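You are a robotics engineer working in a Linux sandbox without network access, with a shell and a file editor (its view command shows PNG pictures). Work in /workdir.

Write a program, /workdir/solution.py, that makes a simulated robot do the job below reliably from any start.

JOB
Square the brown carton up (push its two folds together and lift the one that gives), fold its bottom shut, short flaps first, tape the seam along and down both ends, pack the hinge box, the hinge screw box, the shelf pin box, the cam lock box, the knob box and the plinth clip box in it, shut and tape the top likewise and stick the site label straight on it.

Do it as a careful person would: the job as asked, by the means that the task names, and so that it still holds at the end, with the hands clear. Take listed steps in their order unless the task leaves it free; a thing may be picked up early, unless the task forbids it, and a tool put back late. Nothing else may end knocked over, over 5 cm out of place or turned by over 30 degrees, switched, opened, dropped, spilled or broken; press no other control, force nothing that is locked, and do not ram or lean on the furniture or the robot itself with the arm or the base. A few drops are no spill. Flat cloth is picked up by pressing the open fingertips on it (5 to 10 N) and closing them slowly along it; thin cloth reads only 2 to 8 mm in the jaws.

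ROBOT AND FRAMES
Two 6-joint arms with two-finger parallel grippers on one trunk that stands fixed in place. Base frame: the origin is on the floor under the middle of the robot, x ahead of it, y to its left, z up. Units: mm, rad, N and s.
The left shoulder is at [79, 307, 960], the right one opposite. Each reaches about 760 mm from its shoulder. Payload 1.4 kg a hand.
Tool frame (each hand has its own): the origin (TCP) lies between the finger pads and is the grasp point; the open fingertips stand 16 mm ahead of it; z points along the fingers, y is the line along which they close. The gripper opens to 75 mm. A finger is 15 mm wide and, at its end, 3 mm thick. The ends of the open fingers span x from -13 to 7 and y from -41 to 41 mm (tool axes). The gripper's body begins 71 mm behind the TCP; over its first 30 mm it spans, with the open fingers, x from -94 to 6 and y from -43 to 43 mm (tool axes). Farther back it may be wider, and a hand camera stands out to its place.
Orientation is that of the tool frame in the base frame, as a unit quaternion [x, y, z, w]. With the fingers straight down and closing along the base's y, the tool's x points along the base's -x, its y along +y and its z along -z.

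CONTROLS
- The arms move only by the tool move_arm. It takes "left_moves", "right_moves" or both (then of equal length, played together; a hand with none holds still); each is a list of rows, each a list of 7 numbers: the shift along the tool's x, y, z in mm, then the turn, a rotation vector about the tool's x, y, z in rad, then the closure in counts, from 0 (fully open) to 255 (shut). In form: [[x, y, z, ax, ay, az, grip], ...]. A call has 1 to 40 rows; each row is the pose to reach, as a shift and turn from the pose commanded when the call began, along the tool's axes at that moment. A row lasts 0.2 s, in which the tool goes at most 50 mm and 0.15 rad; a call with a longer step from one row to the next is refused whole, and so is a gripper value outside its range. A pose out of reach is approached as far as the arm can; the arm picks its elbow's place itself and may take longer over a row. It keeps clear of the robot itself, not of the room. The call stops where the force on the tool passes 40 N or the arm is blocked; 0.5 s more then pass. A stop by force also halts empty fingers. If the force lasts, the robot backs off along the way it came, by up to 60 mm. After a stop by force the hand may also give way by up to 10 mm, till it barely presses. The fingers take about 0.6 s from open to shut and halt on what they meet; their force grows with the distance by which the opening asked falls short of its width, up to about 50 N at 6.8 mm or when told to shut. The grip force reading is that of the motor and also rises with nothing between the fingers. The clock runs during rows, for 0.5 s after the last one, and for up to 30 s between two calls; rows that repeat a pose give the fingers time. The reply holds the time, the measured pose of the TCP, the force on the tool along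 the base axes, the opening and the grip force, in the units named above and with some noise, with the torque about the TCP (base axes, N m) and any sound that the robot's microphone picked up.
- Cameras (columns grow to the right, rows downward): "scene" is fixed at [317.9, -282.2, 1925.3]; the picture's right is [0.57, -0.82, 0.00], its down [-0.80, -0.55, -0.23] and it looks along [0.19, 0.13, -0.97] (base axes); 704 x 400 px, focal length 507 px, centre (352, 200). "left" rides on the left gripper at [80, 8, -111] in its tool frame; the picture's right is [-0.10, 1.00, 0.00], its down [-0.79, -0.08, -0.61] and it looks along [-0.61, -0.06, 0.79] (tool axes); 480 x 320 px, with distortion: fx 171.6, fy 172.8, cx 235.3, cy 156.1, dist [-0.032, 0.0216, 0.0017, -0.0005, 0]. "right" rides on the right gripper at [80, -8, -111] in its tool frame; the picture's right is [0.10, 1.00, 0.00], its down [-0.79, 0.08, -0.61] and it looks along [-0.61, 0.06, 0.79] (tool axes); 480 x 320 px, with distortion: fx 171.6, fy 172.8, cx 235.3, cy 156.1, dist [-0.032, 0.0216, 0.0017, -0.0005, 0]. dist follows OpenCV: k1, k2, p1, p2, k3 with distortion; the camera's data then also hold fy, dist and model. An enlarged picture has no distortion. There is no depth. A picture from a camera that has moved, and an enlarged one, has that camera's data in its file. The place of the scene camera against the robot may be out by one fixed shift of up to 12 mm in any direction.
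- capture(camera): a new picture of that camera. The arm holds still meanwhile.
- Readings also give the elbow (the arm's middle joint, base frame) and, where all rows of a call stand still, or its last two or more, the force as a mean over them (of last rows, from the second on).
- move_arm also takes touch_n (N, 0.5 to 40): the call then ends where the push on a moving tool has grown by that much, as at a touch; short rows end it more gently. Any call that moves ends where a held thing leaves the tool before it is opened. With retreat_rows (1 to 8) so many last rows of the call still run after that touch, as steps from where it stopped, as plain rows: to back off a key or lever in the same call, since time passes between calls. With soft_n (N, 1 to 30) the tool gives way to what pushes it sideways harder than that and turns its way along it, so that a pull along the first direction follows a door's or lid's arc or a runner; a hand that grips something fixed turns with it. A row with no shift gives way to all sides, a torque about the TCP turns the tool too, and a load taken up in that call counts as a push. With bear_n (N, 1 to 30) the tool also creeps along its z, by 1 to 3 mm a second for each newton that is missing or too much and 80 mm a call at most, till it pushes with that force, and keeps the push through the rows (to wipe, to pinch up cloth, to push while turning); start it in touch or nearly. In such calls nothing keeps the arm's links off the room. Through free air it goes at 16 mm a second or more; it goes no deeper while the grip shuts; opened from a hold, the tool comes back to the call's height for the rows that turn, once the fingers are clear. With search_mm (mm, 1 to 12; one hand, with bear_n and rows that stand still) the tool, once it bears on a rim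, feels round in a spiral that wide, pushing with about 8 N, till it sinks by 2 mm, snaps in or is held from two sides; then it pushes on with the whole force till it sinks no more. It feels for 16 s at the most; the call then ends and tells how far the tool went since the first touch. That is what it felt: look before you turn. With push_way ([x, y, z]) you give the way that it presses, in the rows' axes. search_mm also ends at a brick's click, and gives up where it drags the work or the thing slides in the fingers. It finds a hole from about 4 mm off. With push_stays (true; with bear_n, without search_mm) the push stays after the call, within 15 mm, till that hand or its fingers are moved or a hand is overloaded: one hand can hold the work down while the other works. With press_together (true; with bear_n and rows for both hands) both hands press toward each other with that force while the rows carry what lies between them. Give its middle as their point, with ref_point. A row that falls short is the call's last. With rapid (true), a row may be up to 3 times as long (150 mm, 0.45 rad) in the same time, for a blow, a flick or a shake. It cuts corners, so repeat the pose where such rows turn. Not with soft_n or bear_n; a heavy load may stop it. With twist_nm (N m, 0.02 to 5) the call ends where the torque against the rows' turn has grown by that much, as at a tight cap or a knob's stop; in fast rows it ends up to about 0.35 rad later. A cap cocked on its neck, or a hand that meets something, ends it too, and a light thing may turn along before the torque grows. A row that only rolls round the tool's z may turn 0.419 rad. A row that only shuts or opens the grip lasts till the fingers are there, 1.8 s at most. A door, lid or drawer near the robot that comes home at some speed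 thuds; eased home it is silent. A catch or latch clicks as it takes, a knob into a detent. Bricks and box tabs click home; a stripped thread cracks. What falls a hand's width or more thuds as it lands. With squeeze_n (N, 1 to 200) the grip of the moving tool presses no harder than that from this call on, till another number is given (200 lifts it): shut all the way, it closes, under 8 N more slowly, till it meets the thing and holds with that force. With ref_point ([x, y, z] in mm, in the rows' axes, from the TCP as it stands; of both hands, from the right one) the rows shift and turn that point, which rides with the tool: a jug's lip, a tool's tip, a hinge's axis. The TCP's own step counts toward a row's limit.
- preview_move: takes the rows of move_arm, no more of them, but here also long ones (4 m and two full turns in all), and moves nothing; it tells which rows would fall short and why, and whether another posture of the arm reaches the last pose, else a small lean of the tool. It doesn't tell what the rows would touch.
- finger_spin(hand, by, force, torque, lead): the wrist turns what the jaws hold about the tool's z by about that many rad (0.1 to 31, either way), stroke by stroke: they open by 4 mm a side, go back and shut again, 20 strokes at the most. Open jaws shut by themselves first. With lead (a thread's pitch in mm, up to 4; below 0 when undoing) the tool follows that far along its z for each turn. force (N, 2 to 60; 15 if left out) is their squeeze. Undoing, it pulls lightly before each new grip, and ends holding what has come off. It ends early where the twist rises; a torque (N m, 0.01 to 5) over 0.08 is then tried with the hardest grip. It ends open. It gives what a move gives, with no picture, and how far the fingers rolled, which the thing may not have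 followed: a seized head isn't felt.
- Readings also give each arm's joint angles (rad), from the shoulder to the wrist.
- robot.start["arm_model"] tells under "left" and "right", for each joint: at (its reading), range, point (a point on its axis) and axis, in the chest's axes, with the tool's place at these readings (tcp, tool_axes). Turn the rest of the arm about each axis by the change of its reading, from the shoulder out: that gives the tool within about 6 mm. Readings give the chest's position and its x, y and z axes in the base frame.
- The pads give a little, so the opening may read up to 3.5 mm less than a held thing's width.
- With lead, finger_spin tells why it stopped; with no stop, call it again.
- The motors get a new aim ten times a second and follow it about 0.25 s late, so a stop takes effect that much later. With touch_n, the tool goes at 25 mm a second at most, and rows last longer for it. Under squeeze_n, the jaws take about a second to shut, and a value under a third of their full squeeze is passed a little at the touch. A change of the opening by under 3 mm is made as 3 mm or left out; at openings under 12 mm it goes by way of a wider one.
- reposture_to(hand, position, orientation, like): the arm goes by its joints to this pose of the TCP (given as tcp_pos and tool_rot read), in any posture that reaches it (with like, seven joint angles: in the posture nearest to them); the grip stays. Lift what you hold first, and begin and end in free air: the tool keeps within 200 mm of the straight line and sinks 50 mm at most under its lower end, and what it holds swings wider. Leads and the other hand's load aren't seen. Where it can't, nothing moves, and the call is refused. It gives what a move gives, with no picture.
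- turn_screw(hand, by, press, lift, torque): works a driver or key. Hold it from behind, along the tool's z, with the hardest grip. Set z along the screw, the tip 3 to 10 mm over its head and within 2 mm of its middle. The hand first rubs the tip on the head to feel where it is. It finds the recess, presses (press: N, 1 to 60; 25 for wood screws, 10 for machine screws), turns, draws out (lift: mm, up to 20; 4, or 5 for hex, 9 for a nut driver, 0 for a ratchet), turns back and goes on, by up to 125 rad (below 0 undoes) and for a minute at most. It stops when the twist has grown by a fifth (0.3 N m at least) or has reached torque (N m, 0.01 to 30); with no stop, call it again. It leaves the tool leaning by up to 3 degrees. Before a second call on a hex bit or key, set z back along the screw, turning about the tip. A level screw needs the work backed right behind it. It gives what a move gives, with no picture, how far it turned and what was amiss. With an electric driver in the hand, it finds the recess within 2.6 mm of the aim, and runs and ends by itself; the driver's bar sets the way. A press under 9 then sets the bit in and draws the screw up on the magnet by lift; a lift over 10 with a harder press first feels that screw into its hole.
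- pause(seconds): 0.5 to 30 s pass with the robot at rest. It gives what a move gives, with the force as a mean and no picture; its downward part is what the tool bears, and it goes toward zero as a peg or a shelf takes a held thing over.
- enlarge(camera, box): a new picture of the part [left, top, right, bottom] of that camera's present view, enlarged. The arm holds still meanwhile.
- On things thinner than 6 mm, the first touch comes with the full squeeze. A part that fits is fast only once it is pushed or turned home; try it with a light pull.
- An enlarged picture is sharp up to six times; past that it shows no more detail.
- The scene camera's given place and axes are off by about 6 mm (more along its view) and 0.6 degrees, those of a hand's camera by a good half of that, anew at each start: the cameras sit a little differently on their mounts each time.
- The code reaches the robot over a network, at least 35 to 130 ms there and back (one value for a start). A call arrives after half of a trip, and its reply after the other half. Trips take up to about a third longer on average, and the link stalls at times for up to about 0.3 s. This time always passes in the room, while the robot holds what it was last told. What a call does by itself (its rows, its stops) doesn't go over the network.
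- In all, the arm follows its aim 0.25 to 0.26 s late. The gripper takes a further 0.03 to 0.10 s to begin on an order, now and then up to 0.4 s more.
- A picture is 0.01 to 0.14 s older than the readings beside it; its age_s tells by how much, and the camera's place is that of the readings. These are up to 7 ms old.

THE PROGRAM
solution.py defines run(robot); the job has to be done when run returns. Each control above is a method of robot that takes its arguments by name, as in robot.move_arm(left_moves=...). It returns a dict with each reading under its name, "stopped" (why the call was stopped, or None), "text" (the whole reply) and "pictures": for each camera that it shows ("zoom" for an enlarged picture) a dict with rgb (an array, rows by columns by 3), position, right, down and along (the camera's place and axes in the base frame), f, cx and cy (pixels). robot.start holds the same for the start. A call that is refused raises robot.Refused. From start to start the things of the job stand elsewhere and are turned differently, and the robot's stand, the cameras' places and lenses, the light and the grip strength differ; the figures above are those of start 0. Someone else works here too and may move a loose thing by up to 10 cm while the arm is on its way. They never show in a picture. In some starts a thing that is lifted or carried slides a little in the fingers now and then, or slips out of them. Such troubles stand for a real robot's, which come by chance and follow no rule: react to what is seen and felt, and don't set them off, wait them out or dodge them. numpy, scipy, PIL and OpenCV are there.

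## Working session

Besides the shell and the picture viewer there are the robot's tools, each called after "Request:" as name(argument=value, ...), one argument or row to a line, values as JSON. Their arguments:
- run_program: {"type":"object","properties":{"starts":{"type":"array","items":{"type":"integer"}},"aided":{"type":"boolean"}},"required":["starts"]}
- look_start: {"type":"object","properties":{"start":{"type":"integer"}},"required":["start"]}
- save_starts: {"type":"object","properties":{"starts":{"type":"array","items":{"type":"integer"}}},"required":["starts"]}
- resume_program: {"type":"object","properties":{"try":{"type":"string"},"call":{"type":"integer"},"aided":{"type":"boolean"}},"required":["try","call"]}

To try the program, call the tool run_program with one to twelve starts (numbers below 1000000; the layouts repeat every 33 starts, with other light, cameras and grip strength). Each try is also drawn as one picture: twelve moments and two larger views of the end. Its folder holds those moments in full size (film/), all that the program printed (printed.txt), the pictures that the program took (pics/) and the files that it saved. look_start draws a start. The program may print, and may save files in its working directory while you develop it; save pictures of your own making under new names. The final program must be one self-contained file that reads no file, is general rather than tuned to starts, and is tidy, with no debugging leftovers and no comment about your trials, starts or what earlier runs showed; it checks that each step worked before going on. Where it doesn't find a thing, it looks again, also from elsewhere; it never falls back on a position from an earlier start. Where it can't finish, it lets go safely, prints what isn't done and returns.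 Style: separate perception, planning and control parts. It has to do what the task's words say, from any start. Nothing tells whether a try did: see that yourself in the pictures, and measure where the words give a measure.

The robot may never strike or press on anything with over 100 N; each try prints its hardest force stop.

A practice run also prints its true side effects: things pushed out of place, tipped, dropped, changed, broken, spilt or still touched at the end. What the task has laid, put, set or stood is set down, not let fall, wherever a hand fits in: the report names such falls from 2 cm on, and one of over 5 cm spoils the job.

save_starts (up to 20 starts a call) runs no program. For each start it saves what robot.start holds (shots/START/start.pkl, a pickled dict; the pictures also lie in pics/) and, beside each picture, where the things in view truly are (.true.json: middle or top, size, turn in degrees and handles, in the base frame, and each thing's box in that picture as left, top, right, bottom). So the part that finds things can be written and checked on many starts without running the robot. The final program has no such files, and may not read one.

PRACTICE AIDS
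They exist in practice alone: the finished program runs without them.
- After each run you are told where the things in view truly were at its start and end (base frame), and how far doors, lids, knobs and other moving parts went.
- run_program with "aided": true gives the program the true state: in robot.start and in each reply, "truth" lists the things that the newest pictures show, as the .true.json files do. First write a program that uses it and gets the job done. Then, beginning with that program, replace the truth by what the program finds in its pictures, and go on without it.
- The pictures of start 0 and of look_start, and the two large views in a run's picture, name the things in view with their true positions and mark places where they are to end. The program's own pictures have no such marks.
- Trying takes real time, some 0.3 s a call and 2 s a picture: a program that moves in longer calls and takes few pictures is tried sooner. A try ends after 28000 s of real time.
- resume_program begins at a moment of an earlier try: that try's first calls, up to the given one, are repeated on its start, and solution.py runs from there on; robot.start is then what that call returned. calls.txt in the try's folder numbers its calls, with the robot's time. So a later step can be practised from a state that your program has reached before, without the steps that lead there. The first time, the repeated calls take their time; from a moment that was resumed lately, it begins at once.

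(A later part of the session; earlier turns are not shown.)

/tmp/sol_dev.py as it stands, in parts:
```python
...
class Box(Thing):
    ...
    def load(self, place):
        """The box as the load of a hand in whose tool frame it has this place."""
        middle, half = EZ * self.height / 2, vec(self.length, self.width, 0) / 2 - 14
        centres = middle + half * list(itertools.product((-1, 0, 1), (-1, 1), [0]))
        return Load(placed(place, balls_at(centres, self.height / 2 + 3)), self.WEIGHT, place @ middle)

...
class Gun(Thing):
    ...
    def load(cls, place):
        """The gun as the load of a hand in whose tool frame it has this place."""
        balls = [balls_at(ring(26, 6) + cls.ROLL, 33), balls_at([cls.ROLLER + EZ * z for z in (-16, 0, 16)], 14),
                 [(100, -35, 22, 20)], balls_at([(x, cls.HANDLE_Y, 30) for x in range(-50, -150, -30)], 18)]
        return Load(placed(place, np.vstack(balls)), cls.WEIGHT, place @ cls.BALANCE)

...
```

View /workdir/runs/115_start93/film.png

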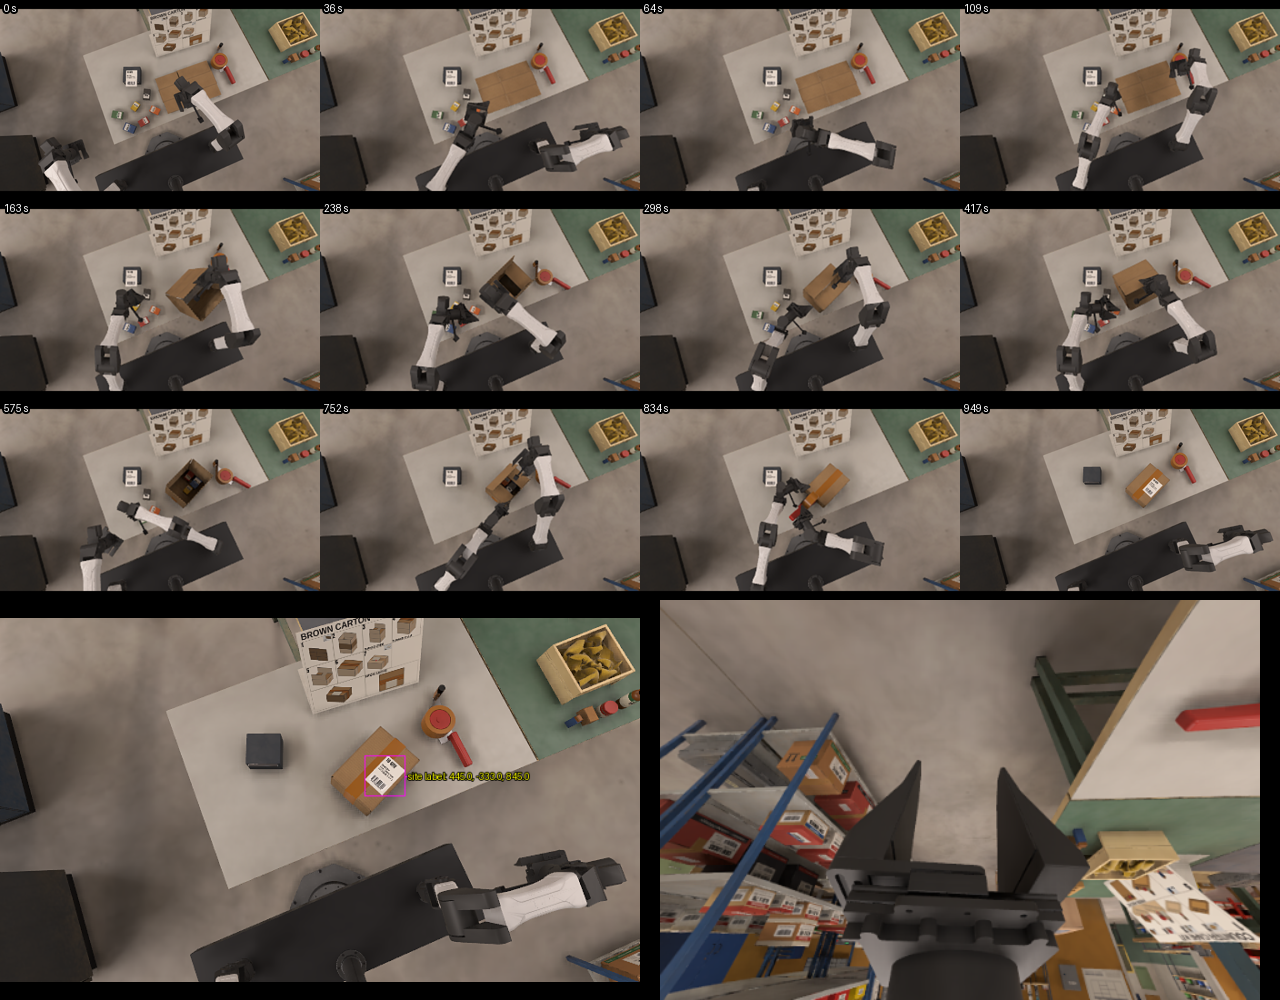

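```bash
cd /workdir; cat callpics.py; python3 - <<'E'
from PIL import Image, ImageDraw
d='runs/115_start93/pics/'
ns=[270,271,272,273,281,282,283,284,291,292,293,296,297,298,304,305,580,581,584,585,590,591,592,596,597,601,602,603,610,611,612,613,614,615,617,618,619,626,627,628]
W,H=240,170
m=Image.new('RGB',(W*8,H*5))
for k,n in enumerate(ns):
    im=Image.open(d+'%03d_zoom.png'%n).convert('RGB'); im.thumbnail((W,H)); ImageDraw.Draw(im).text((2,2),str(n),fill='yellow'); m.paste(im,((k%8)*W,(k//8)*H))
m.save('/tmp/m.png')
E
sed -n 1,90p dev/z_job.py
```

```text
import sys,glob,subprocess
run=sys.argv[1]; calls=list(map(int,sys.argv[2:]))
en=[int(l.split()[0]) for l in open(f'/workdir/runs/{run}/calls.txt') if 'enlarge' in l]
pics=sorted(glob.glob(f'/workdir/runs/{run}/pics/*_zoom.png'))
m=dict(zip(en,pics)); print(len(en),len(pics))
fs=[m[c] for c in calls if c in m]; print(fs)
subprocess.run(['python3','/workdir/montage.py','/tmp/m.png','3','0.8',*fs])


# ======================================================================================
# The job
# ======================================================================================

class Job:
    """Does the steps in their order, each until it has worked."""

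    def __init__(self, robot):
        self.rig, self.world = Rig(robot), World()
        self.eyes = Lookout(self.rig, self.world)
        self.planner = Planner({side: hand.arm for side, hand in self.rig.hands.items()}, self.world)
        self.equip()  # dev
    def equip(self):  # dev
        self.squarer, self.turner, self.taper = Squarer(self), Turner(self), Taper(self)
        self.folder, self.packer, self.labeller = Folder(self), Packer(self), Labeller(self)

    def persist(self, step, look_again=None, attempts=4):
        """Do a step; after a trouble let go, look again and have another go."""
        hands = [hand for hand in self.rig.hands.values() if not hand.busy]
        for left in reversed(range(attempts)):
            try:
                return step()
            except Trouble as trouble:
                log('TROUBLE', self.rig.robot.n, trouble); peek()  # dev
                Skill(self).recover(hands)
                if not left or any(hand.thing and not hand.holds(hand.thing) for hand in self.rig.hands.values()):
                    raise
                print(f"Trying again, since {trouble}.")
                if isinstance(trouble, Barred):
                    self.eyes.clear_away([hand for hand in hands if not hand.busy])
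                if look_again:
                    look_again()

    def seal(self):
        if not self.world.carton.sealed:
            self.turner.straighten()
            self.folder.shut()
            self.taper.tape()

    def withdraw(self):
        self.eyes.clear_away(self.rig.hands.values())

    def steps(self):
        """For each step: what it is for, the step, how to look again after a trouble, and how often to try."""
        turner, folder, taper = self.turner, self.folder, self.taper
        carton, gun, label = (functools.partial(self.eyes.find, thing)
                              for thing in (self.world.carton, self.world.gun, self.world.label))

        def closing(end):
            steps = turner.straighten, folder.bend_short_flaps, folder.tuck_left_flap, folder.crease_far_flap
            return [*((f"fold the {end}", step, folder.look_again, 3) for step in steps),
                    (f"tape the {end}", self.seal, folder.look_again, 4)]

        return [("find the things", self.eyes.survey, None, 2),
                ("square the carton up", self.squarer.square, self.squarer.look_again, 7),
                ("stand the carton up", turner.stand_up, carton, 4),
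                ("lay the tape gun ready", taper.park_gun, gun, 4),
                *closing("bottom"),
                ("lay the tape gun ready", taper.retrieve_gun, gun, 4),
                *(("turn the carton over", step, carton, 4)
                  for step in (turner.lay_down, turner.stand_up, turner.straighten)),
                ("pack the boxes", self.packer.pack, None, 1),
                *closing("top"),
                ("stick the label on", self.labeller.stick, label, 3),
                ("smooth the label down", self.labeller.smooth, carton, 3),
                ("put the tape gun back", taper.return_gun, gun, 4),
                ("take the hands away", self.withdraw, None, 2)]

    def run(self):
        steps = self.steps()
        for done, (_, *step) in enumerate(steps):
            if not dev_step(self, done, step[0]): continue  # dev
            try:
                self.persist(*step)
            except Exception as trouble:
                log('GAVE UP', self.rig.robot.n, trouble if isinstance(trouble, Trouble) else traceback.format_exc())  # dev
                with contextlib.suppress(Trouble):
                    Skill(self).recover(self.rig.hands.values())
                    self.withdraw()
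                undone = dict.fromkeys(purpose for purpose, *_ in steps[done:])
                print(f"Stopped, since {trouble}. Not done: {', '.join(undone)}.")
                return
        print("The carton is packed, taped and labelled.")


def run(robot):
    return begin(robot).run()  # dev
    Job(robot).run()
```

View /tmp/m.png

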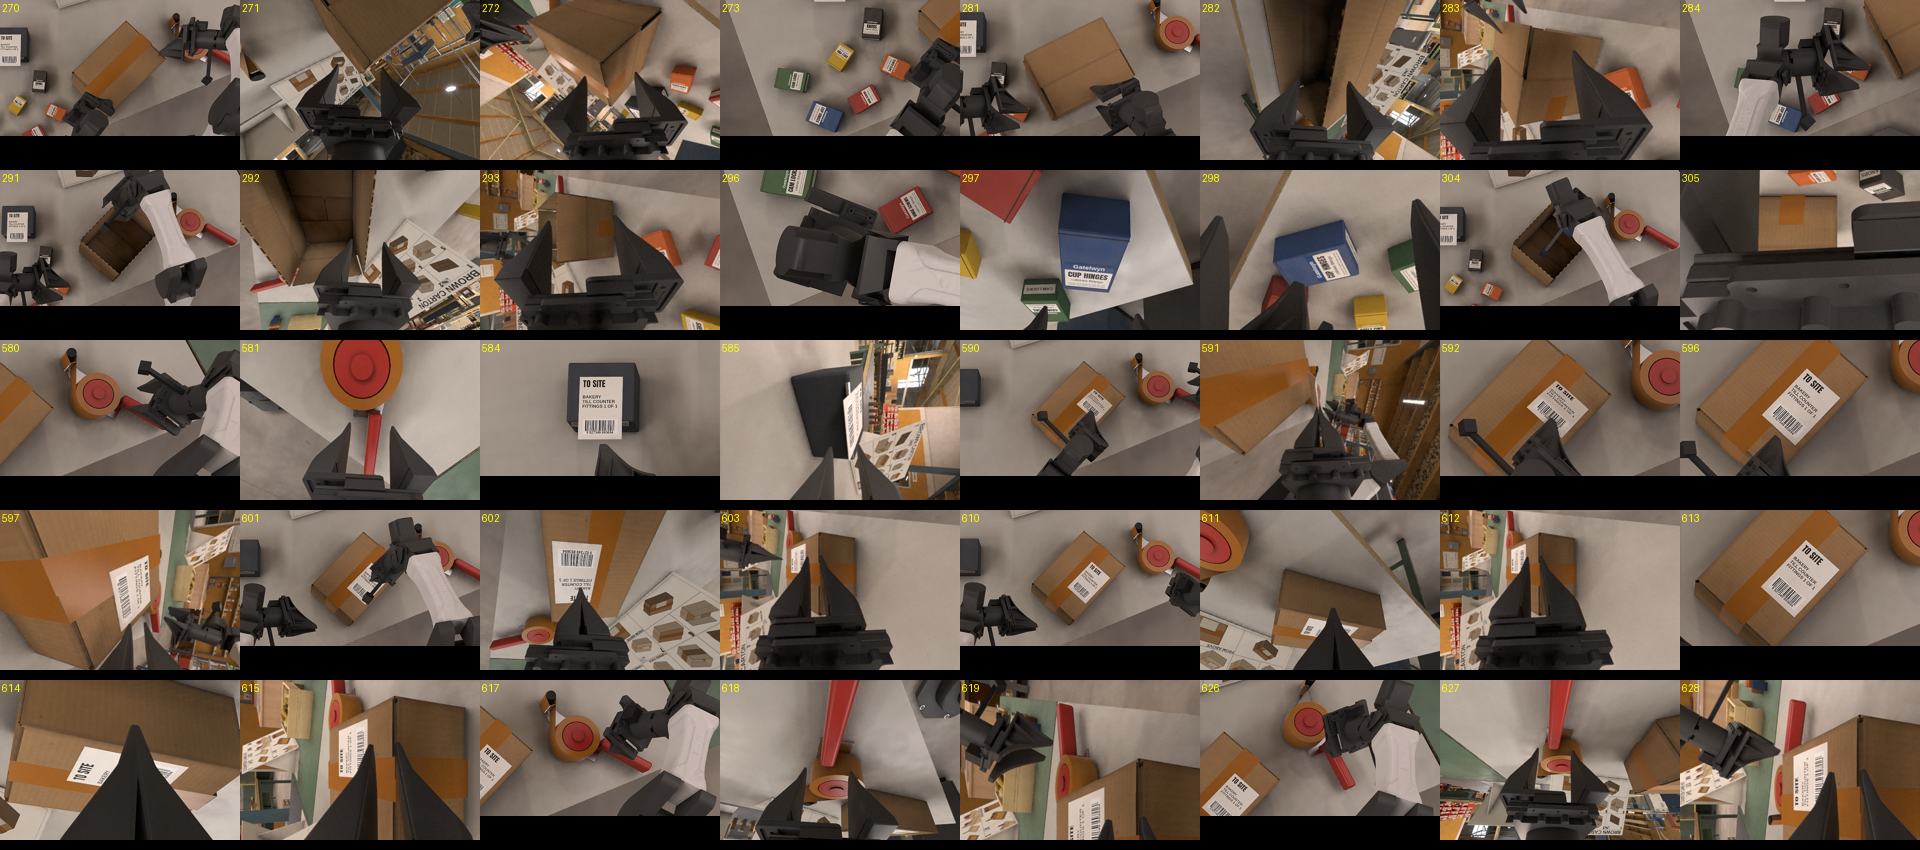

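```bash
cd /workdir; cat runs/115_start93/pics/627_zoom.json; python3 - <<'E'
from PIL import Image, ImageDraw
import glob, json, numpy as np
ds=sorted(glob.glob('runs/11[45]_start*'))
W,H=480,320
m=Image.new('RGB',(W*4,H*4))
for k,d in enumerate(ds):
    fs=sorted(glob.glob(d+'/pics/*_zoom.png'))
    best=None
    for f in fs[-14:]:
        j=json.load(open(f[:-4]+'.json'))
        p=np.array(j['position'])
        if p[2]<1500 and p[1]<-420: best=f
    im=Image.open(best).convert('RGB'); im.thumbnail((W,H)); ImageDraw.Draw(im).text((2,2),best[5:],fill='yellow'); m.paste(im,((k%4)*W,(k//4)*H))
m.save('/tmp/m.png')
E
```

```text
{"position": [347.2, -665.3, 890.5], "right": [-0.1199, 0.9876, -0.102], "down": [0.3897, 0.1412, 0.9101], "along": [0.9131, 0.0693, -0.4018], "f": 179.1, "cx": 225.4, "cy": 164.4, "age_s": 0.044}
```

View /tmp/m.png

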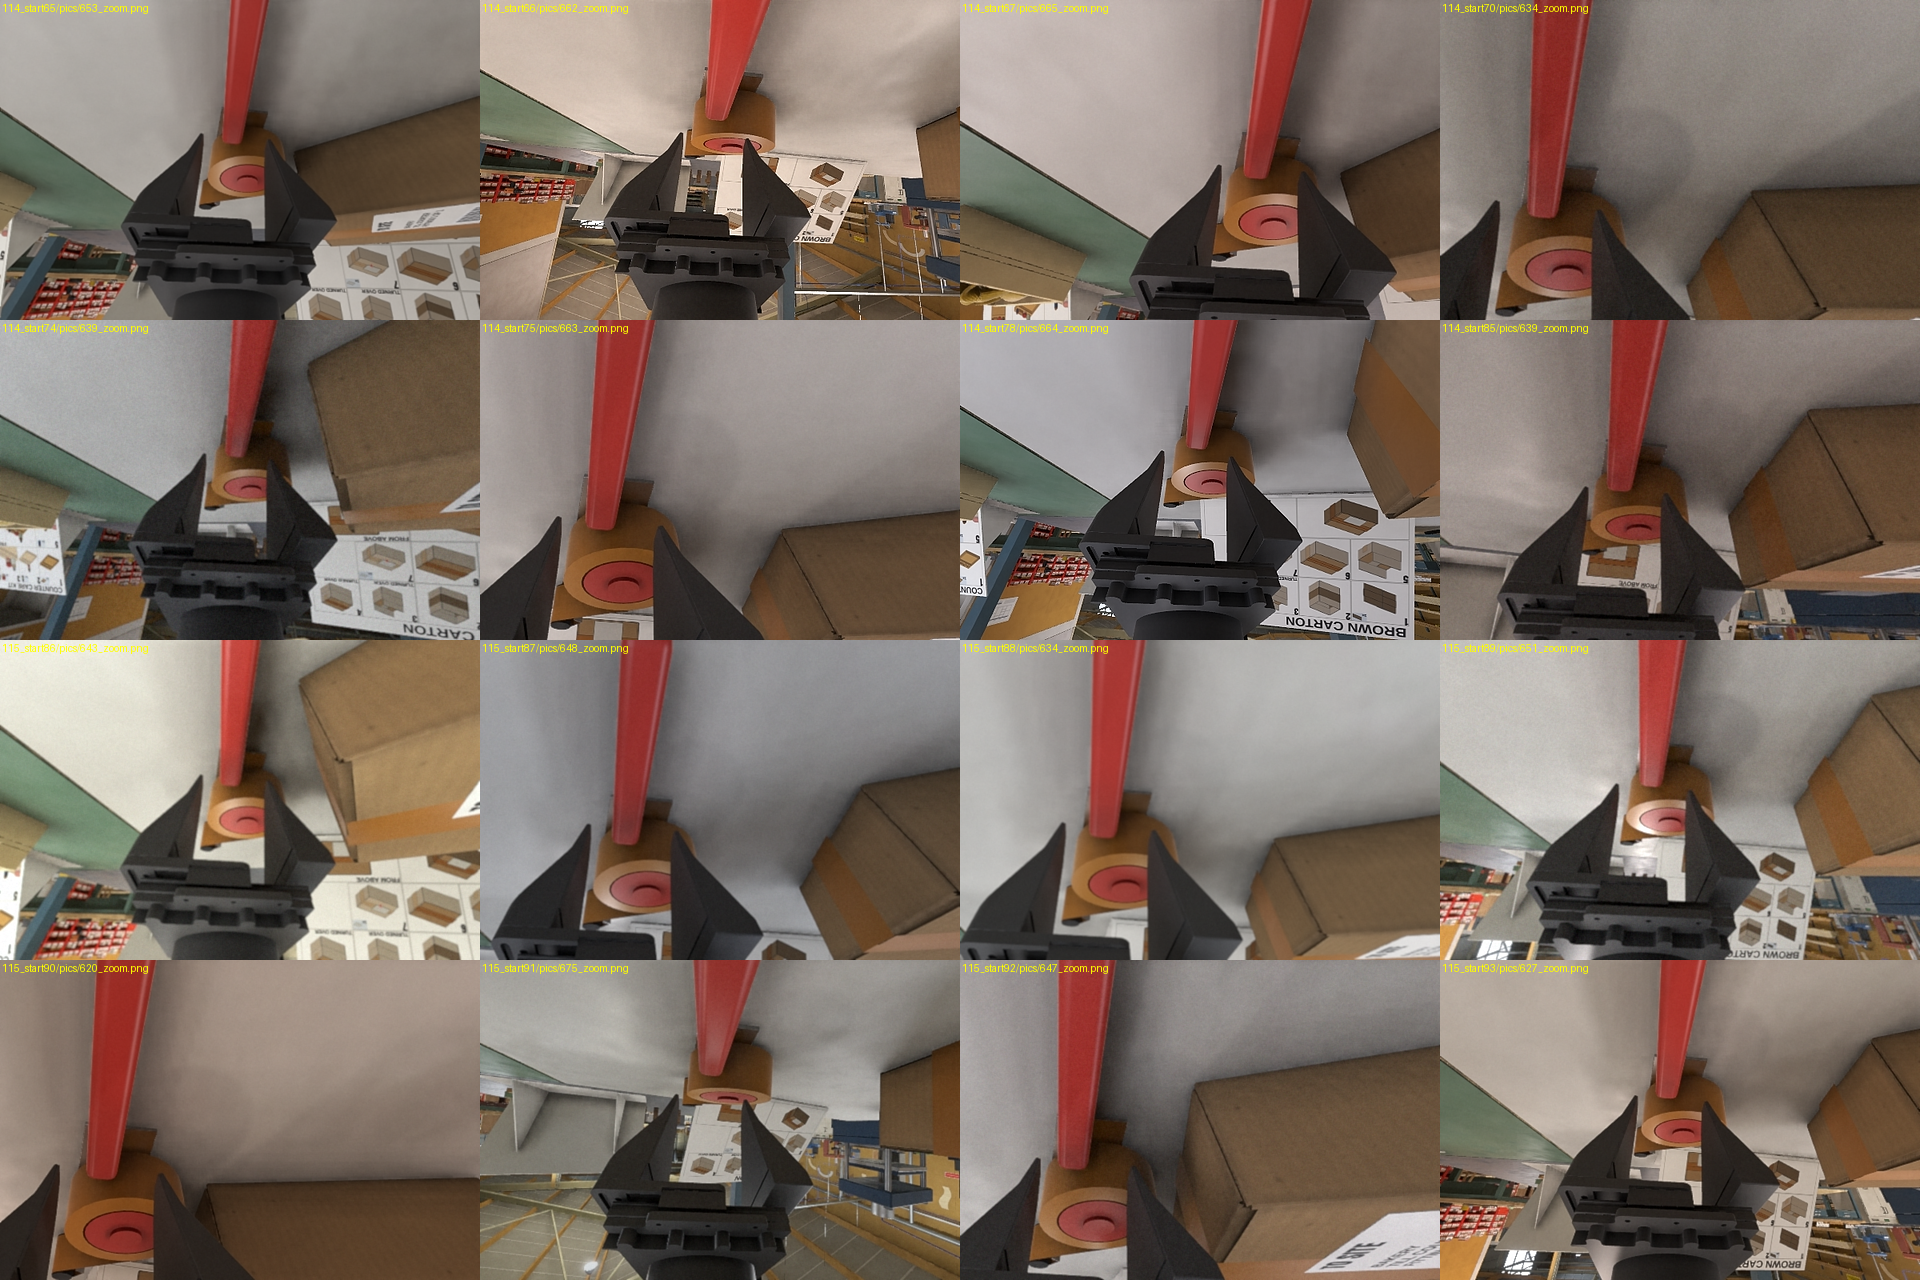

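Request:
run_program(
  starts=[94,95,96,97,101,102,104,105],
)

```text
start 94: the program ran to its end; ended at 1404 s after 1018 calls; force stops 0; side effects: none; picture: runs/116_start94/film.png
truly, at the start (base frame, mm): brown carton middle [395.0, -220.0, 742.0], turned -90.0 degrees; hinge box middle [290.0, 158.0, 758.0], turned -22.0 degrees; brown carton inside top [350.0, -220.0, 828.0], turned -90.0 degrees; hinge screw box middle [227.0, 48.0, 756.0], turned -4.0 degrees; shelf pin box middle [282.0, -38.0, 754.0], turned -89.0 degrees; cam lock box middle [382.0, 217.0, 757.0], turned 86.0 degrees; knob box middle [392.0, 41.0, 759.0], turned -92.0 degrees; plinth clip box middle [371.0, -59.0, 757.0], turned 106.0 degrees; site label middle [515.0, 25.0, 815.0], turned -90.0 degrees; brown carton left wall middle [395.0, -185.0, 749.0], turned to 2.0 degrees (shut 90.0, open 0.0); brown carton front bottom flap middle [301.0, -220.0, 742.0], turned to 0.0 degrees (shut 90.0, open 0.0); brown carton left bottom flap middle [305.0, -185.0, 749.0], turned to 0.0 degrees (shut 90.0, open 0.0); brown carton back wall middle [395.0, -390.0, 752.0], turned to 178.0 degrees (shut 90.0, open 0.0); brown carton back bottom flap middle [301.0, -390.0, 752.0], turned to 0.0 degrees (shut 90.0, open 0.0); brown carton front top flap middle [489.0, -220.0, 742.0], turned to 0.0 degrees (shut 90.0, open 0.0); brown carton left top flap middle [485.0, -185.0, 749.0], turned to 0.0 degrees (shut 90.0, open 0.0)
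truly, at the end (base frame, mm): brown carton middle [566.0, -298.0, 792.0], turned -67.0 degrees; hinge box middle [486.0, -410.0, 765.0], turned -156.0 degrees; brown carton inside top [486.0, -332.0, 748.0], turned -67.0 degrees; hinge screw box middle [548.0, -385.0, 763.0], turned -156.0 degrees; shelf pin box middle [459.0, -341.0, 759.0], turned -154.0 degrees; cam lock box middle [505.0, -315.0, 782.0], turned -68.0 degrees; knob box middle [465.0, -355.0, 799.0], turned -156.0 degrees; plinth clip box middle [402.0, -3.0, 757.0], turned 91.0 degrees; site label middle [515.0, 25.0, 815.0], turned -90.0 degrees; brown carton back top flap middle [408.0, -370.0, 886.0], turned to 0.3 degrees (shut 90.0, open 0.0); red tape gun middle [388.0, -621.0, 769.0], turned 37.0 degrees
truly, parts that move: brown carton left wall turns from 90 (shut) to 0 (open) degrees: 2 at the start, 2 to 135 on the way, 88.8 at the end; brown carton front bottom flap turns from 90 (shut) to 0 (open) degrees: 0 at the start, -1.5 to 90.3 on the way, 90 at the end; brown carton left bottom flap turns from 90 (shut) to 0 (open) degrees: 0 at the start, 0 to 152.2 on the way, 89.8 at the end; brown carton back wall turns from 90 (shut) to 0 (open) degrees: 178 at the start, 45 to 178 on the way, 91.2 at the end; brown carton back bottom flap turns from 90 (shut) to 0 (open) degrees: 0 at the start, -4.3 to 90.3 on the way, 90 at the end; brown carton front top flap turns from 90 (shut) to 0 (open) degrees: 0 at the start, -1.6 to 1.9 on the way, 0.3 at the end; brown carton left top flap turns from 90 (shut) to 0 (open) degrees: 0 at the start, -1.5 to 0 on the way, -1.5 at the end; brown carton back top flap turns from 90 (shut) to 0 (open) degrees: 0 at the start, -1.3 to 1.9 on the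 way, 0.3 at the end
Trying again, since stopped in row 5 (right hand): the held thing left the tool; the commanded pose is now the measured one.
Trying again, since stopped in row 7 (left hand): the held thing left the tool; the commanded pose is now the measured one.
Trying again, since the plinth clip box did not get down to its place in the carton.
Trying again, since the plinth clip box did not get down to its place in the carton.
Trying again, since the plinth clip box did not get down to its place in the carton.
Trying again, since the plinth clip box did not get down to its place in the carton.
Trying again, since the plinth clip box did not get down to its place in the carton.
Trying again, since the plinth clip box did not get down to its place in the carton.
Trying again, since the plinth clip box did not get down to its place in the carton.
Trying again, since the plinth clip box did not get down to its place in the carton.
Trying again, since the plinth clip box did not get down to its place in the carton.
Trying again, since the plinth clip box did not get down to its place in the carton.
Trying again, since the plinth clip box did not get down to its place in the carton.
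Trying again, since the plinth clip box did not get down to its place in the carton.
Trying again, since the plinth clip box did not get down to its place in the carton.
Trying again, since the plinth clip box did not get down to its place in the carton.
Stopped, since a box cannot be brought within the right hand's reach. Not done: pack the boxes, fold the top, tape the top, stick the label on, smooth the label down, put the tape gun back, take the hands away.

start 95: the program ran to its end; ended at 243 s after 168 calls; force stops 0; side effects: none; picture: runs/116_start95/film.png
truly, at the start (base frame, mm): brown carton middle [378.0, -272.0, 742.0], turned -59.0 degrees; hinge box middle [264.0, 32.0, 758.0], turned 173.0 degrees; brown carton inside top [340.0, -295.0, 828.0], turned -59.0 degrees; hinge screw box middle [269.0, 162.0, 756.0], turned 112.0 degrees; shelf pin box middle [407.0, 1.0, 754.0], turned -12.0 degrees; cam lock box middle [378.0, 155.0, 757.0], turned -76.0 degrees; knob box middle [301.0, -55.0, 759.0], turned -80.0 degrees; plinth clip box middle [494.0, 138.0, 757.0], turned 133.0 degrees; site label middle [561.0, 8.0, 815.0], turned -104.0 degrees; brown carton left bottom flap middle [283.0, -288.0, 749.0], turned to 0.0 degrees (shut 90.0, open 0.0); brown carton left wall middle [360.0, -242.0, 749.0], turned to 2.0 degrees (shut 90.0, open 0.0); brown carton front bottom flap middle [298.0, -320.0, 742.0], turned to 0.0 degrees (shut 90.0, open 0.0); brown carton left top flap middle [437.0, -196.0, 749.0], turned to 0.0 degrees (shut 90.0, open 0.0); brown carton front top flap middle [459.0, -224.0, 742.0], turned to 0.0 degrees (shut 90.0, open 0.0); brown carton back bottom flap middle [385.0, -466.0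, 752.0], turned to 0.0 degrees (shut 90.0, open 0.0); brown carton back wall middle [465.0, -418.0, 752.0], turned to 178.0 degrees (shut 90.0, open 0.0)
truly, at the end (base frame, mm): brown carton middle [378.0, -269.0, 742.0], turned -60.0 degrees; hinge box middle [264.0, 32.0, 758.0], turned 173.0 degrees; brown carton inside top [339.0, -292.0, 828.0], turned -60.0 degrees; hinge screw box middle [269.0, 162.0, 756.0], turned 112.0 degrees; shelf pin box middle [407.0, 1.0, 754.0], turned -12.0 degrees; cam lock box middle [378.0, 155.0, 757.0], turned -76.0 degrees; knob box middle [301.0, -55.0, 759.0], turned -80.0 degrees; plinth clip box middle [494.0, 138.0, 757.0], turned 133.0 degrees; site label middle [561.0, 8.0, 815.0], turned -104.0 degrees; brown carton front bottom flap middle [297.0, -316.0, 742.0], turned to 0.0 degrees (shut 90.0, open 0.0); brown carton left bottom flap middle [283.0, -284.0, 749.0], turned to 0.0 degrees (shut 90.0, open 0.0); brown carton back bottom flap middle [382.0, -463.0, 752.0], turned to 0.0 degrees (shut 90.0, open 0.0)
truly, parts that move: brown carton left bottom flap turns from 90 (shut) to 0 (open) degrees: 0 at the start, 0 to 0 on the way, 0 at the end; brown carton left wall turns from 90 (shut) to 0 (open) degrees: 2 at the start, 2 to 2 on the way, 2 at the end; brown carton front bottom flap turns from 90 (shut) to 0 (open) degrees: 0 at the start, 0 to 0 on the way, 0 at the end; brown carton left top flap turns from 90 (shut) to 0 (open) degrees: 0 at the start, 0 to 0 on the way, 0 at the end; brown carton front top flap turns from 90 (shut) to 0 (open) degrees: 0 at the start, 0 to 0 on the way, 0 at the end; brown carton back bottom flap turns from 90 (shut) to 0 (open) degrees: 0 at the start, 0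 to 0 on the way, 0 at the end; brown carton back wall turns from 90 (shut) to 0 (open) degrees: 178 at the start, 178 to 178 on the way, 178 at the end; brown carton back top flap turns from 90 (shut) to 0 (open) degrees: 0 at the start, 0 to 0 on the way, 0 at the end
Trying again, since left hand out of reach, approached as far as the arm can: row 8 (row 8: the arm would meet the robot's body; short by 12.0 mm and 0.035 rad).
Trying again, since left hand out of reach, approached as far as the arm can: row 8 (row 8: the arm would meet the robot's body; short by 6.0 mm and 0.017 rad).
Trying again, since left hand out of reach, approached as far as the arm can: row 8 (row 8: the arm would meet the robot's body; short by 11.0 mm and 0.035 rad).
Trying again, since left hand out of reach, approached as far as the arm can: row 8 (row 8: the arm would meet the robot's body; short by 10.0 mm and 0.035 rad).
Trying again, since left hand out of reach, approached as far as the arm can: row 8 (row 8: the arm would meet the robot's body; short by 3.0 mm and 0.0 rad).
Trying again, since left hand out of reach, approached as far as the arm can: row 8 (row 8: the arm would meet the robot's body; short by 5.0 mm and 0.017 rad).
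Stopped, since left hand out of reach, approached as far as the arm can: row 8 (row 8: the arm would meet the robot's body; short by 6.0 mm and 0.017 rad). Not done: square the carton up, stand the carton up, lay the tape gun ready, fold the bottom, tape the bottom, turn the carton over, pack the boxes, fold the top, tape the top, stick the label on, smooth the label down, put the tape gun back, take the hands away.

start 96: the program ran to its end; ended at 1006 s after 625 calls; force stops 0; side effects: none; picture: runs/116_start96/film.png
truly, at the start (base frame, mm): hinge box middle [413.0, 225.0, 758.0], turned -53.0 degrees; brown carton inside top [500.0, -170.0, 828.0], turned -90.0 degrees; hinge screw box middle [561.0, 246.0, 756.0], turned 119.0 degrees; shelf pin box middle [435.0, -5.0, 754.0], turned -90.0 degrees; cam lock box middle [510.0, 14.0, 757.0], turned 176.0 degrees; knob box middle [542.0, 91.0, 759.0], turned -92.0 degrees; plinth clip box middle [665.0, 191.0, 757.0], turned -155.0 degrees; site label middle [665.0, 75.0, 815.0], turned -90.0 degrees; brown carton left bottom flap middle [455.0, -135.0, 749.0], turned to 0.0 degrees (shut 90.0, open 0.0); brown carton front bottom flap middle [451.0, -170.0, 742.0], turned to 0.0 degrees (shut 90.0, open 0.0); brown carton back bottom flap middle [451.0, -340.0, 752.0], turned to 0.0 degrees (shut 90.0, open 0.0); brown carton left wall middle [545.0, -135.0, 749.0], turned to 2.0 degrees (shut 90.0, open 0.0); brown carton back wall middle [545.0, -340.0, 752.0], turned to 178.0 degrees (shut 90.0, open 0.0); brown carton left top flap middle [635.0, -135.0, 749.0], turned to 0.0 degrees (shut 90.0, open 0.0); brown carton front top flap middle [639.0, -170.0, 742.0],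 turned to 0.0 degrees (shut 90.0, open 0.0)
truly, at the end (base frame, mm): hinge box middle [500.0, -368.0, 765.0], turned -157.0 degrees; brown carton inside top [498.0, -293.0, 748.0], turned -66.0 degrees; hinge screw box middle [562.0, -348.0, 763.0], turned 24.0 degrees; shelf pin box middle [472.0, -300.0, 757.0], turned -156.0 degrees; cam lock box middle [526.0, -281.0, 762.0], turned 24.0 degrees; knob box middle [474.0, -311.0, 798.0], turned -157.0 degrees; plinth clip box middle [530.0, -301.0, 797.0], turned -155.0 degrees; site label middle [466.0, -313.0, 845.0], turned -157.0 degrees
truly, parts that move: brown carton left bottom flap turns from 90 (shut) to 0 (open) degrees: 0 at the start, 0 to 163.2 on the way, 89.7 at the end; brown carton front bottom flap turns from 90 (shut) to 0 (open) degrees: 0 at the start, -1.5 to 90.3 on the way, 90 at the end; brown carton back bottom flap turns from 90 (shut) to 0 (open) degrees: 0 at the start, -4 to 90.3 on the way, 90 at the end; brown carton left wall turns from 90 (shut) to 0 (open) degrees: 2 at the start, 2 to 135 on the way, 89.5 at the end; brown carton back wall turns from 90 (shut) to 0 (open) degrees: 178 at the start, 45 to 178 on the way, 90.5 at the end; brown carton left top flap turns from 90 (shut) to 0 (open) degrees: 0 at the start, -1.5 to 162 on the way, 89.9 at the end; brown carton front top flap turns from 90 (shut) to 0 (open) degrees: 0 at the start, -2 to 90.3 on the way, 90.2 at the end; brown carton back top flap turns from 90 (shut) to 0 (open) degrees: 0 at the start, -1 to 90.3 on the way, 90.2 at the end
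Trying again, since the carton did not open.
Trying again, since the tape gun is not where it was.
The carton is packed, taped and labelled.

start 97: the program ran to its end; ended at 1015 s after 638 calls; force stops 0; side effects: none; picture: runs/116_start97/film.png
truly, at the start (base frame, mm): brown carton middle [495.0, -244.0, 742.0], turned -95.0 degrees; hinge box middle [494.0, 154.0, 758.0], turned -151.0 degrees; brown carton inside top [450.0, -240.0, 828.0], turned -95.0 degrees; hinge screw box middle [497.0, 56.0, 756.0], turned -88.0 degrees; shelf pin box middle [403.0, -65.0, 754.0], turned -91.0 degrees; cam lock box middle [659.0, 136.0, 757.0], turned 16.0 degrees; knob box middle [403.0, 187.0, 759.0], turned -171.0 degrees; plinth clip box middle [553.0, -60.0, 757.0], turned 39.0 degrees; site label middle [721.0, -49.0, 815.0], turned -81.0 degrees; brown carton front bottom flap middle [401.0, -236.0, 742.0], turned to 0.0 degrees (shut 90.0, open 0.0); brown carton left bottom flap middle [408.0, -201.0, 749.0], turned to 0.0 degrees (shut 90.0, open 0.0); brown carton back bottom flap middle [386.0, -405.0, 752.0], turned to 0.0 degrees (shut 90.0, open 0.0); brown carton left wall middle [498.0, -209.0, 749.0], turned to 2.0 degrees (shut 90.0, open 0.0); brown carton back wall middle [479.0, -413.0, 752.0], turned to 178.0 degrees (shut 90.0, open 0.0); brown carton left top flap middle [587.0, -217.0, 749.0], turned to 0.0 degrees (shut 90.0, open 0.0); brown carton front top flap middle [588.0, -253.0, 742.0], turned to 0.0 degrees (shut 90.0, open 0.0)
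truly, at the end (base frame, mm): brown carton middle [546.0, -307.0, 792.0], turned -70.0 degrees; hinge box middle [519.0, -392.0, 765.0], turned -161.0 degrees; hinge screw box middle [461.0, -416.0, 763.0], turned -162.0 degrees; shelf pin box middle [439.0, -343.0, 757.0], turned -160.0 degrees; knob box middle [439.0, -353.0, 795.0], turned -160.0 degrees; plinth clip box middle [494.0, -339.0, 799.0], turned 19.0 degrees; site label middle [431.0, -354.0, 845.0], turned -160.0 degrees; brown carton back wall middle [383.0, -367.0, 792.0], turned to 90.6 degrees (shut 90.0, open 0.0)
truly, parts that move: brown carton front bottom flap turns from 90 (shut) to 0 (open) degrees: 0 at the start, -1.5 to 90.3 on the way, 90 at the end; brown carton left bottom flap turns from 90 (shut) to 0 (open) degrees: 0 at the start, 0 to 165.9 on the way, 89.7 at the end; brown carton back bottom flap turns from 90 (shut) to 0 (open) degrees: 0 at the start, -4.6 to 90.3 on the way, 90 at the end; brown carton left wall turns from 90 (shut) to 0 (open) degrees: 2 at the start, 2 to 135 on the way, 89.4 at the end; brown carton back wall turns from 90 (shut) to 0 (open) degrees: 178 at the start, 45 to 178 on the way, 90.6 at the end; brown carton left top flap turns from 90 (shut) to 0 (open) degrees: 0 at the start, -2.2 to 163.4 on the way, 90 at the end; brown carton front top flap turns from 90 (shut) to 0 (open) degrees: 0 at the start, -1.6 to 90.3 on the way, 90.2 at the end; brown carton back top flap turns from 90 (shut) to 0 (open) degrees: 0 at the start, -0.5 to 90.3 on the way, 90.2 at the end
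Trying again, since stopped in row 6 (left hand): the held thing left the tool; the commanded pose is now the measured one.
Trying again, since stopped in row 8 (right hand): the held thing left the tool; the commanded pose is now the measured one.
The carton is packed, taped and labelled.

start 101: the program ran to its end; ended at 1003 s after 611 calls; force stops 0; side effects: none; picture: runs/116_start101/film.png
truly, at the start (base frame, mm): brown carton middle [481.0, -240.0, 742.0], turned -76.0 degrees; hinge box middle [548.0, 54.0, 758.0], turned -91.0 degrees; brown carton inside top [437.0, -250.0, 828.0], turned -76.0 degrees; hinge screw box middle [421.0, 53.0, 756.0], turned 4.0 degrees; shelf pin box middle [445.0, -51.0, 754.0], turned 4.0 degrees; cam lock box middle [676.0, 164.0, 757.0], turned 67.0 degrees; knob box middle [525.0, 242.0, 759.0], turned 78.0 degrees; plinth clip box middle [547.0, -47.0, 757.0], turned 71.0 degrees; site label middle [668.0, 19.0, 815.0], turned -98.0 degrees; brown carton left bottom flap middle [385.0, -227.0, 749.0], turned to 0.0 degrees (shut 90.0, open 0.0); brown carton front bottom flap middle [389.0, -262.0, 742.0], turned to 0.0 degrees (shut 90.0, open 0.0); brown carton left wall middle [472.0, -205.0, 749.0], turned to 2.0 degrees (shut 90.0, open 0.0); brown carton back bottom flap middle [429.0, -427.0, 752.0], turned to 0.0 degrees (shut 90.0, open 0.0); brown carton left top flap middle [560.0, -184.0, 749.0], turned to 0.0 degrees (shut 90.0, open 0.0); brown carton front top flap middle [572.0, -218.0, 742.0], turned to 0.0 degrees (shut 90.0, open 0.0); brown carton back wall middle [521.0, -405.0, 752.0], turned to 178.0 degrees (shut 90.0, open 0.0)
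truly, at the end (base frame, mm): brown carton middle [572.0, -274.0, 792.0], turned -65.0 degrees; hinge box middle [491.0, -380.0, 765.0], turned -155.0 degrees; brown carton inside top [493.0, -310.0, 748.0], turned -65.0 degrees; hinge screw box middle [558.0, -362.0, 763.0], turned -156.0 degrees; shelf pin box middle [459.0, -315.0, 759.0], turned -154.0 degrees; plinth clip box middle [521.0, -313.0, 798.0], turned 28.0 degrees; site label middle [461.0, -329.0, 845.0], turned -156.0 degrees
truly, parts that move: brown carton left bottom flap turns from 90 (shut) to 0 (open) degrees: 0 at the start, 0 to 163.5 on the way, 89.7 at the end; brown carton front bottom flap turns from 90 (shut) to 0 (open) degrees: 0 at the start, -1.5 to 90.3 on the way, 90 at the end; brown carton left wall turns from 90 (shut) to 0 (open) degrees: 2 at the start, 2 to 135 on the way, 90.5 at the end; brown carton back bottom flap turns from 90 (shut) to 0 (open) degrees: 0 at the start, -4.1 to 90.3 on the way, 90 at the end; brown carton left top flap turns from 90 (shut) to 0 (open) degrees: 0 at the start, -1.4 to 154.5 on the way, 89.9 at the end; brown carton front top flap turns from 90 (shut) to 0 (open) degrees: 0 at the start, -2.7 to 90.3 on the way, 90.2 at the end; brown carton back wall turns from 90 (shut) to 0 (open) degrees: 178 at the start, 45 to 178 on the way, 89.5 at the end; brown carton back top flap turns from 90 (shut) to 0 (open) degrees: 0 at the start, -0.7 to 90.3 on the way, 90.2 at the end
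Trying again, since a box is not where it was.
Trying again, since stopped in row 6 (right hand): the held thing left the tool; the commanded pose is now the measured one.
Trying again, since stopped in row 6 (right hand): the held thing left the tool; the commanded pose is now the measured one.
The carton is packed, taped and labelled.

start 102: the program ran to its end; ended at 962 s after 591 calls; force stops 0; side effects: none; picture: runs/116_start102/film.png
truly, at the start (base frame, mm): brown carton middle [518.0, -265.0, 742.0], turned -86.0 degrees; hinge box middle [443.0, 200.0, 758.0], turned -129.0 degrees; brown carton inside top [473.0, -268.0, 828.0], turned -86.0 degrees; hinge screw box middle [398.0, 26.0, 756.0], turned -151.0 degrees; shelf pin box middle [428.0, -93.0, 754.0], turned -96.0 degrees; cam lock box middle [556.0, 168.0, 757.0], turned -64.0 degrees; knob box middle [546.0, 57.0, 759.0], turned -117.0 degrees; plinth clip box middle [525.0, -75.0, 757.0], turned -117.0 degrees; site label middle [726.0, -72.0, 815.0], turned -62.0 degrees; brown carton left bottom flap middle [426.0, -236.0, 749.0], turned to 0.0 degrees (shut 90.0, open 0.0); brown carton front bottom flap middle [424.0, -271.0, 742.0], turned to 0.0 degrees (shut 90.0, open 0.0); brown carton left wall middle [516.0, -230.0, 749.0], turned to 2.0 degrees (shut 90.0, open 0.0); brown carton back bottom flap middle [436.0, -441.0, 752.0], turned to 0.0 degrees (shut 90.0, open 0.0); brown carton left top flap middle [605.0, -224.0, 749.0], turned to 0.0 degrees (shut 90.0, open 0.0); brown carton back wall middle [529.0, -434.0, 752.0], turned to 178.0 degrees (shut 90.0, open 0.0); brown carton front top flap middle [611.0, -259.0, 742.0], turned to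 0.0 degrees (shut 90.0, open 0.0)
truly, at the end (base frame, mm): brown carton middle [574.0, -263.0, 792.0], turned -65.0 degrees; hinge box middle [498.0, -377.0, 765.0], turned -155.0 degrees; hinge screw box middle [561.0, -357.0, 763.0], turned 25.0 degrees; shelf pin box middle [469.0, -307.0, 757.0], turned -155.0 degrees; cam lock box middle [522.0, -287.0, 762.0], turned -154.0 degrees; knob box middle [472.0, -315.0, 797.0], turned -157.0 degrees; plinth clip box middle [526.0, -303.0, 797.0], turned -153.0 degrees; site label middle [455.0, -313.0, 845.0], turned 26.0 degrees
truly, parts that move: brown carton left bottom flap turns from 90 (shut) to 0 (open) degrees: 0 at the start, 0 to 153 on the way, 89.7 at the end; brown carton front bottom flap turns from 90 (shut) to 0 (open) degrees: 0 at the start, -1.5 to 90.3 on the way, 90 at the end; brown carton left wall turns from 90 (shut) to 0 (open) degrees: 2 at the start, 2 to 135 on the way, 90.1 at the end; brown carton back bottom flap turns from 90 (shut) to 0 (open) degrees: 0 at the start, -5.5 to 90.3 on the way, 90 at the end; brown carton left top flap turns from 90 (shut) to 0 (open) degrees: 0 at the start, -1.4 to 160 on the way, 89.9 at the end; brown carton back wall turns from 90 (shut) to 0 (open) degrees: 178 at the start, 45 to 178 on the way, 89.9 at the end; brown carton front top flap turns from 90 (shut) to 0 (open) degrees: 0 at the start, -2 to 90.3 on the way, 90.2 at the end; brown carton back top flap turns from 90 (shut) to 0 (open) degrees: 0 at the start, -1 to 90.3 on the way, 90.2 at the end
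The carton is packed, taped and labelled.

start 104: the program ran to its end; ended at 533 s after 396 calls; force stops 0; side effects: none; picture: runs/116_start104/film.png
truly, at the start (base frame, mm): brown carton middle [491.0, -179.0, 742.0], turned -87.0 degrees; hinge box middle [349.0, 276.0, 758.0], turned 18.0 degrees; brown carton inside top [446.0, -181.0, 828.0], turned -87.0 degrees; hinge screw box middle [313.0, 66.0, 756.0], turned 134.0 degrees; shelf pin box middle [443.0, 217.0, 754.0], turned -127.0 degrees; cam lock box middle [551.0, 259.0, 757.0], turned -156.0 degrees; knob box middle [423.0, 130.0, 759.0], turned -94.0 degrees; plinth clip box middle [450.0, 45.0, 757.0], turned 151.0 degrees; site label middle [556.0, 46.0, 815.0], turned -104.0 degrees; brown carton left bottom flap middle [399.0, -149.0, 749.0], turned to 0.0 degrees (shut 90.0, open 0.0); brown carton front bottom flap middle [397.0, -184.0, 742.0], turned to 0.0 degrees (shut 90.0, open 0.0); brown carton left wall middle [489.0, -144.0, 749.0], turned to 2.0 degrees (shut 90.0, open 0.0); brown carton back bottom flap middle [406.0, -354.0, 752.0], turned to 0.0 degrees (shut 90.0, open 0.0); brown carton left top flap middle [579.0, -139.0, 749.0], turned to 0.0 degrees (shut 90.0, open 0.0); brown carton back wall middle [500.0, -349.0, 752.0], turned to 178.0 degrees (shut 90.0, open 0.0); brown carton front top flap middle [585.0, -174.0, 742.0], turned to 0.0 degrees (shut 90.0, open 0.0)
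truly, at the end (base frame, mm): brown carton middle [354.0, -295.0, 876.0], turned -65.0 degrees; hinge box middle [349.0, 276.0, 758.0], turned 18.0 degrees; brown carton inside top [432.0, -259.0, 921.0], turned -65.0 degrees; hinge screw box middle [313.0, 66.0, 756.0], turned 134.0 degrees; shelf pin box middle [443.0, 217.0, 754.0], turned -127.0 degrees; cam lock box middle [551.0, 259.0, 757.0], turned -156.0 degrees; knob box middle [423.0, 130.0, 759.0], turned -94.0 degrees; plinth clip box middle [450.0, 45.0, 757.0], turned 151.0 degrees; site label middle [556.0, 46.0, 815.0], turned -104.0 degrees; brown carton front bottom flap middle [385.0, -280.0, 953.0], turned to 53.1 degrees (shut 90.0, open 0.0); red tape gun middle [390.0, -601.0, 769.0], turned 36.0 degrees
truly, parts that move: brown carton left bottom flap turns from 90 (shut) to 0 (open) degrees: 0 at the start, 0 to 143.5 on the way, 86.2 at the end; brown carton front bottom flap turns from 90 (shut) to 0 (open) degrees: 0 at the start, -5.2 to 90.3 on the way, 53.1 at the end; brown carton left wall turns from 90 (shut) to 0 (open) degrees: 2 at the start, 2 to 135 on the way, 91.7 at the end; brown carton back bottom flap turns from 90 (shut) to 0 (open) degrees: 0 at the start, -7 to 26.7 on the way, -1.6 at the end; brown carton left top flap turns from 90 (shut) to 0 (open) degrees: 0 at the start, -4.3 to 0.3 on the way, -1.3 at the end; brown carton back wall turns from 90 (shut) to 0 (open) degrees: 178 at the start, 45 to 178 on the way, 88.3 at the end; brown carton front top flap turns from 90 (shut) to 0 (open) degrees: 0 at the start, 0 to 11.1 on the way, 5.5 at the end; brown carton back top flap turns from 90 (shut) to 0 (open) degrees: 0 at the start, -1.5 to 6.6 on the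 way, 4.7 at the end
Trying again, since the carton did not open.
Trying again, since the carton is not where it was.
Trying again, since a long flap got away.
Trying again, since a long flap got away.
Stopped, since a long flap got away. Not done: tape the bottom, lay the tape gun ready, turn the carton over, pack the boxes, fold the top, tape the top, stick the label on, smooth the label down, put the tape gun back, take the hands away.

start 105: the program ran to its end; ended at 827 s after 485 calls; force stops 0; side effects: none; picture: runs/116_start105/film.png
truly, at the start (base frame, mm): brown carton middle [459.0, -214.0, 742.0], turned -100.0 degrees; hinge box middle [340.0, 280.0, 758.0], turned -74.0 degrees; brown carton inside top [415.0, -207.0, 828.0], turned -100.0 degrees; hinge screw box middle [466.0, 150.0, 756.0], turned -168.0 degrees; shelf pin box middle [394.0, 94.0, 754.0], turned 2.0 degrees; cam lock box middle [480.0, 8.0, 757.0], turned 107.0 degrees; knob box middle [643.0, 168.0, 759.0], turned 159.0 degrees; plinth clip box middle [318.0, 107.0, 757.0], turned 102.0 degrees; site label middle [610.0, 3.0, 815.0], turned -55.0 degrees; brown carton left bottom flap middle [376.0, -164.0, 749.0], turned to 0.0 degrees (shut 90.0, open 0.0); brown carton front bottom flap middle [366.0, -198.0, 742.0], turned to 0.0 degrees (shut 90.0, open 0.0); brown carton left wall middle [465.0, -179.0, 749.0], turned to 2.0 degrees (shut 90.0, open 0.0); brown carton back bottom flap middle [338.0, -366.0, 752.0], turned to 0.0 degrees (shut 90.0, open 0.0); brown carton left top flap middle [553.0, -195.0, 749.0], turned to 0.0 degrees (shut 90.0, open 0.0); brown carton front top flap middle [551.0, -230.0, 742.0], turned to 0.0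 degrees (shut 90.0, open 0.0); brown carton back wall middle [430.0, -382.0, 752.0], turned to 178.0 degrees (shut 90.0, open 0.0)
truly, at the end (base frame, mm): brown carton middle [577.0, -342.0, 792.0], turned -91.0 degrees; hinge box middle [458.0, -411.0, 765.0], turned 180.0 degrees; brown carton inside top [490.0, -341.0, 748.0], turned -91.0 degrees; hinge screw box middle [524.0, -418.0, 763.0], turned -179.0 degrees; shelf pin box middle [463.0, -338.0, 759.0], turned -179.0 degrees; cam lock box middle [520.0, -338.0, 762.0], turned 0.0 degrees; knob box middle [516.0, -355.0, 799.0], turned 0.0 degrees; plinth clip box middle [459.0, -347.0, 796.0], turned -2.0 degrees; site label middle [610.0, 3.0, 815.0], turned -55.0 degrees; brown carton back top flap middle [403.0, -343.0, 886.0], turned to -0.2 degrees (shut 90.0, open 0.0)
truly, parts that move: brown carton left bottom flap turns from 90 (shut) to 0 (open) degrees: 0 at the start, 0 to 145.1 on the way, 89.7 at the end; brown carton front bottom flap turns from 90 (shut) to 0 (open) degrees: 0 at the start, -3.5 to 90.3 on the way, 90 at the end; brown carton left wall turns from 90 (shut) to 0 (open) degrees: 2 at the start, 2 to 135 on the way, 89 at the end; brown carton back bottom flap turns from 90 (shut) to 0 (open) degrees: 0 at the start, -4.4 to 90.3 on the way, 90 at the end; brown carton left top flap turns from 90 (shut) to 0 (open) degrees: 0 at the start, -17.3 to 2.3 on the way, -1.8 at the end; brown carton front top flap turns from 90 (shut) to 0 (open) degrees: 0 at the start, 0 to 7.7 on the way, 3.3 at the end; brown carton back wall turns from 90 (shut) to 0 (open) degrees: 178 at the start, 45 to 178 on the way, 91 at the end; brown carton back top flap turns from 90 (shut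) to 0 (open) degrees: 0 at the start, -0.2 to 1.1 on the way, -0.2 at the end
Trying again, since the hands have no room to work on the carton.
Trying again, since the hands have no room to work on the carton.
Stopped, since the hands have no room to work on the carton. Not done: fold the top, tape the top, stick the label on, smooth the label down, put the tape gun back, take the hands away.
```

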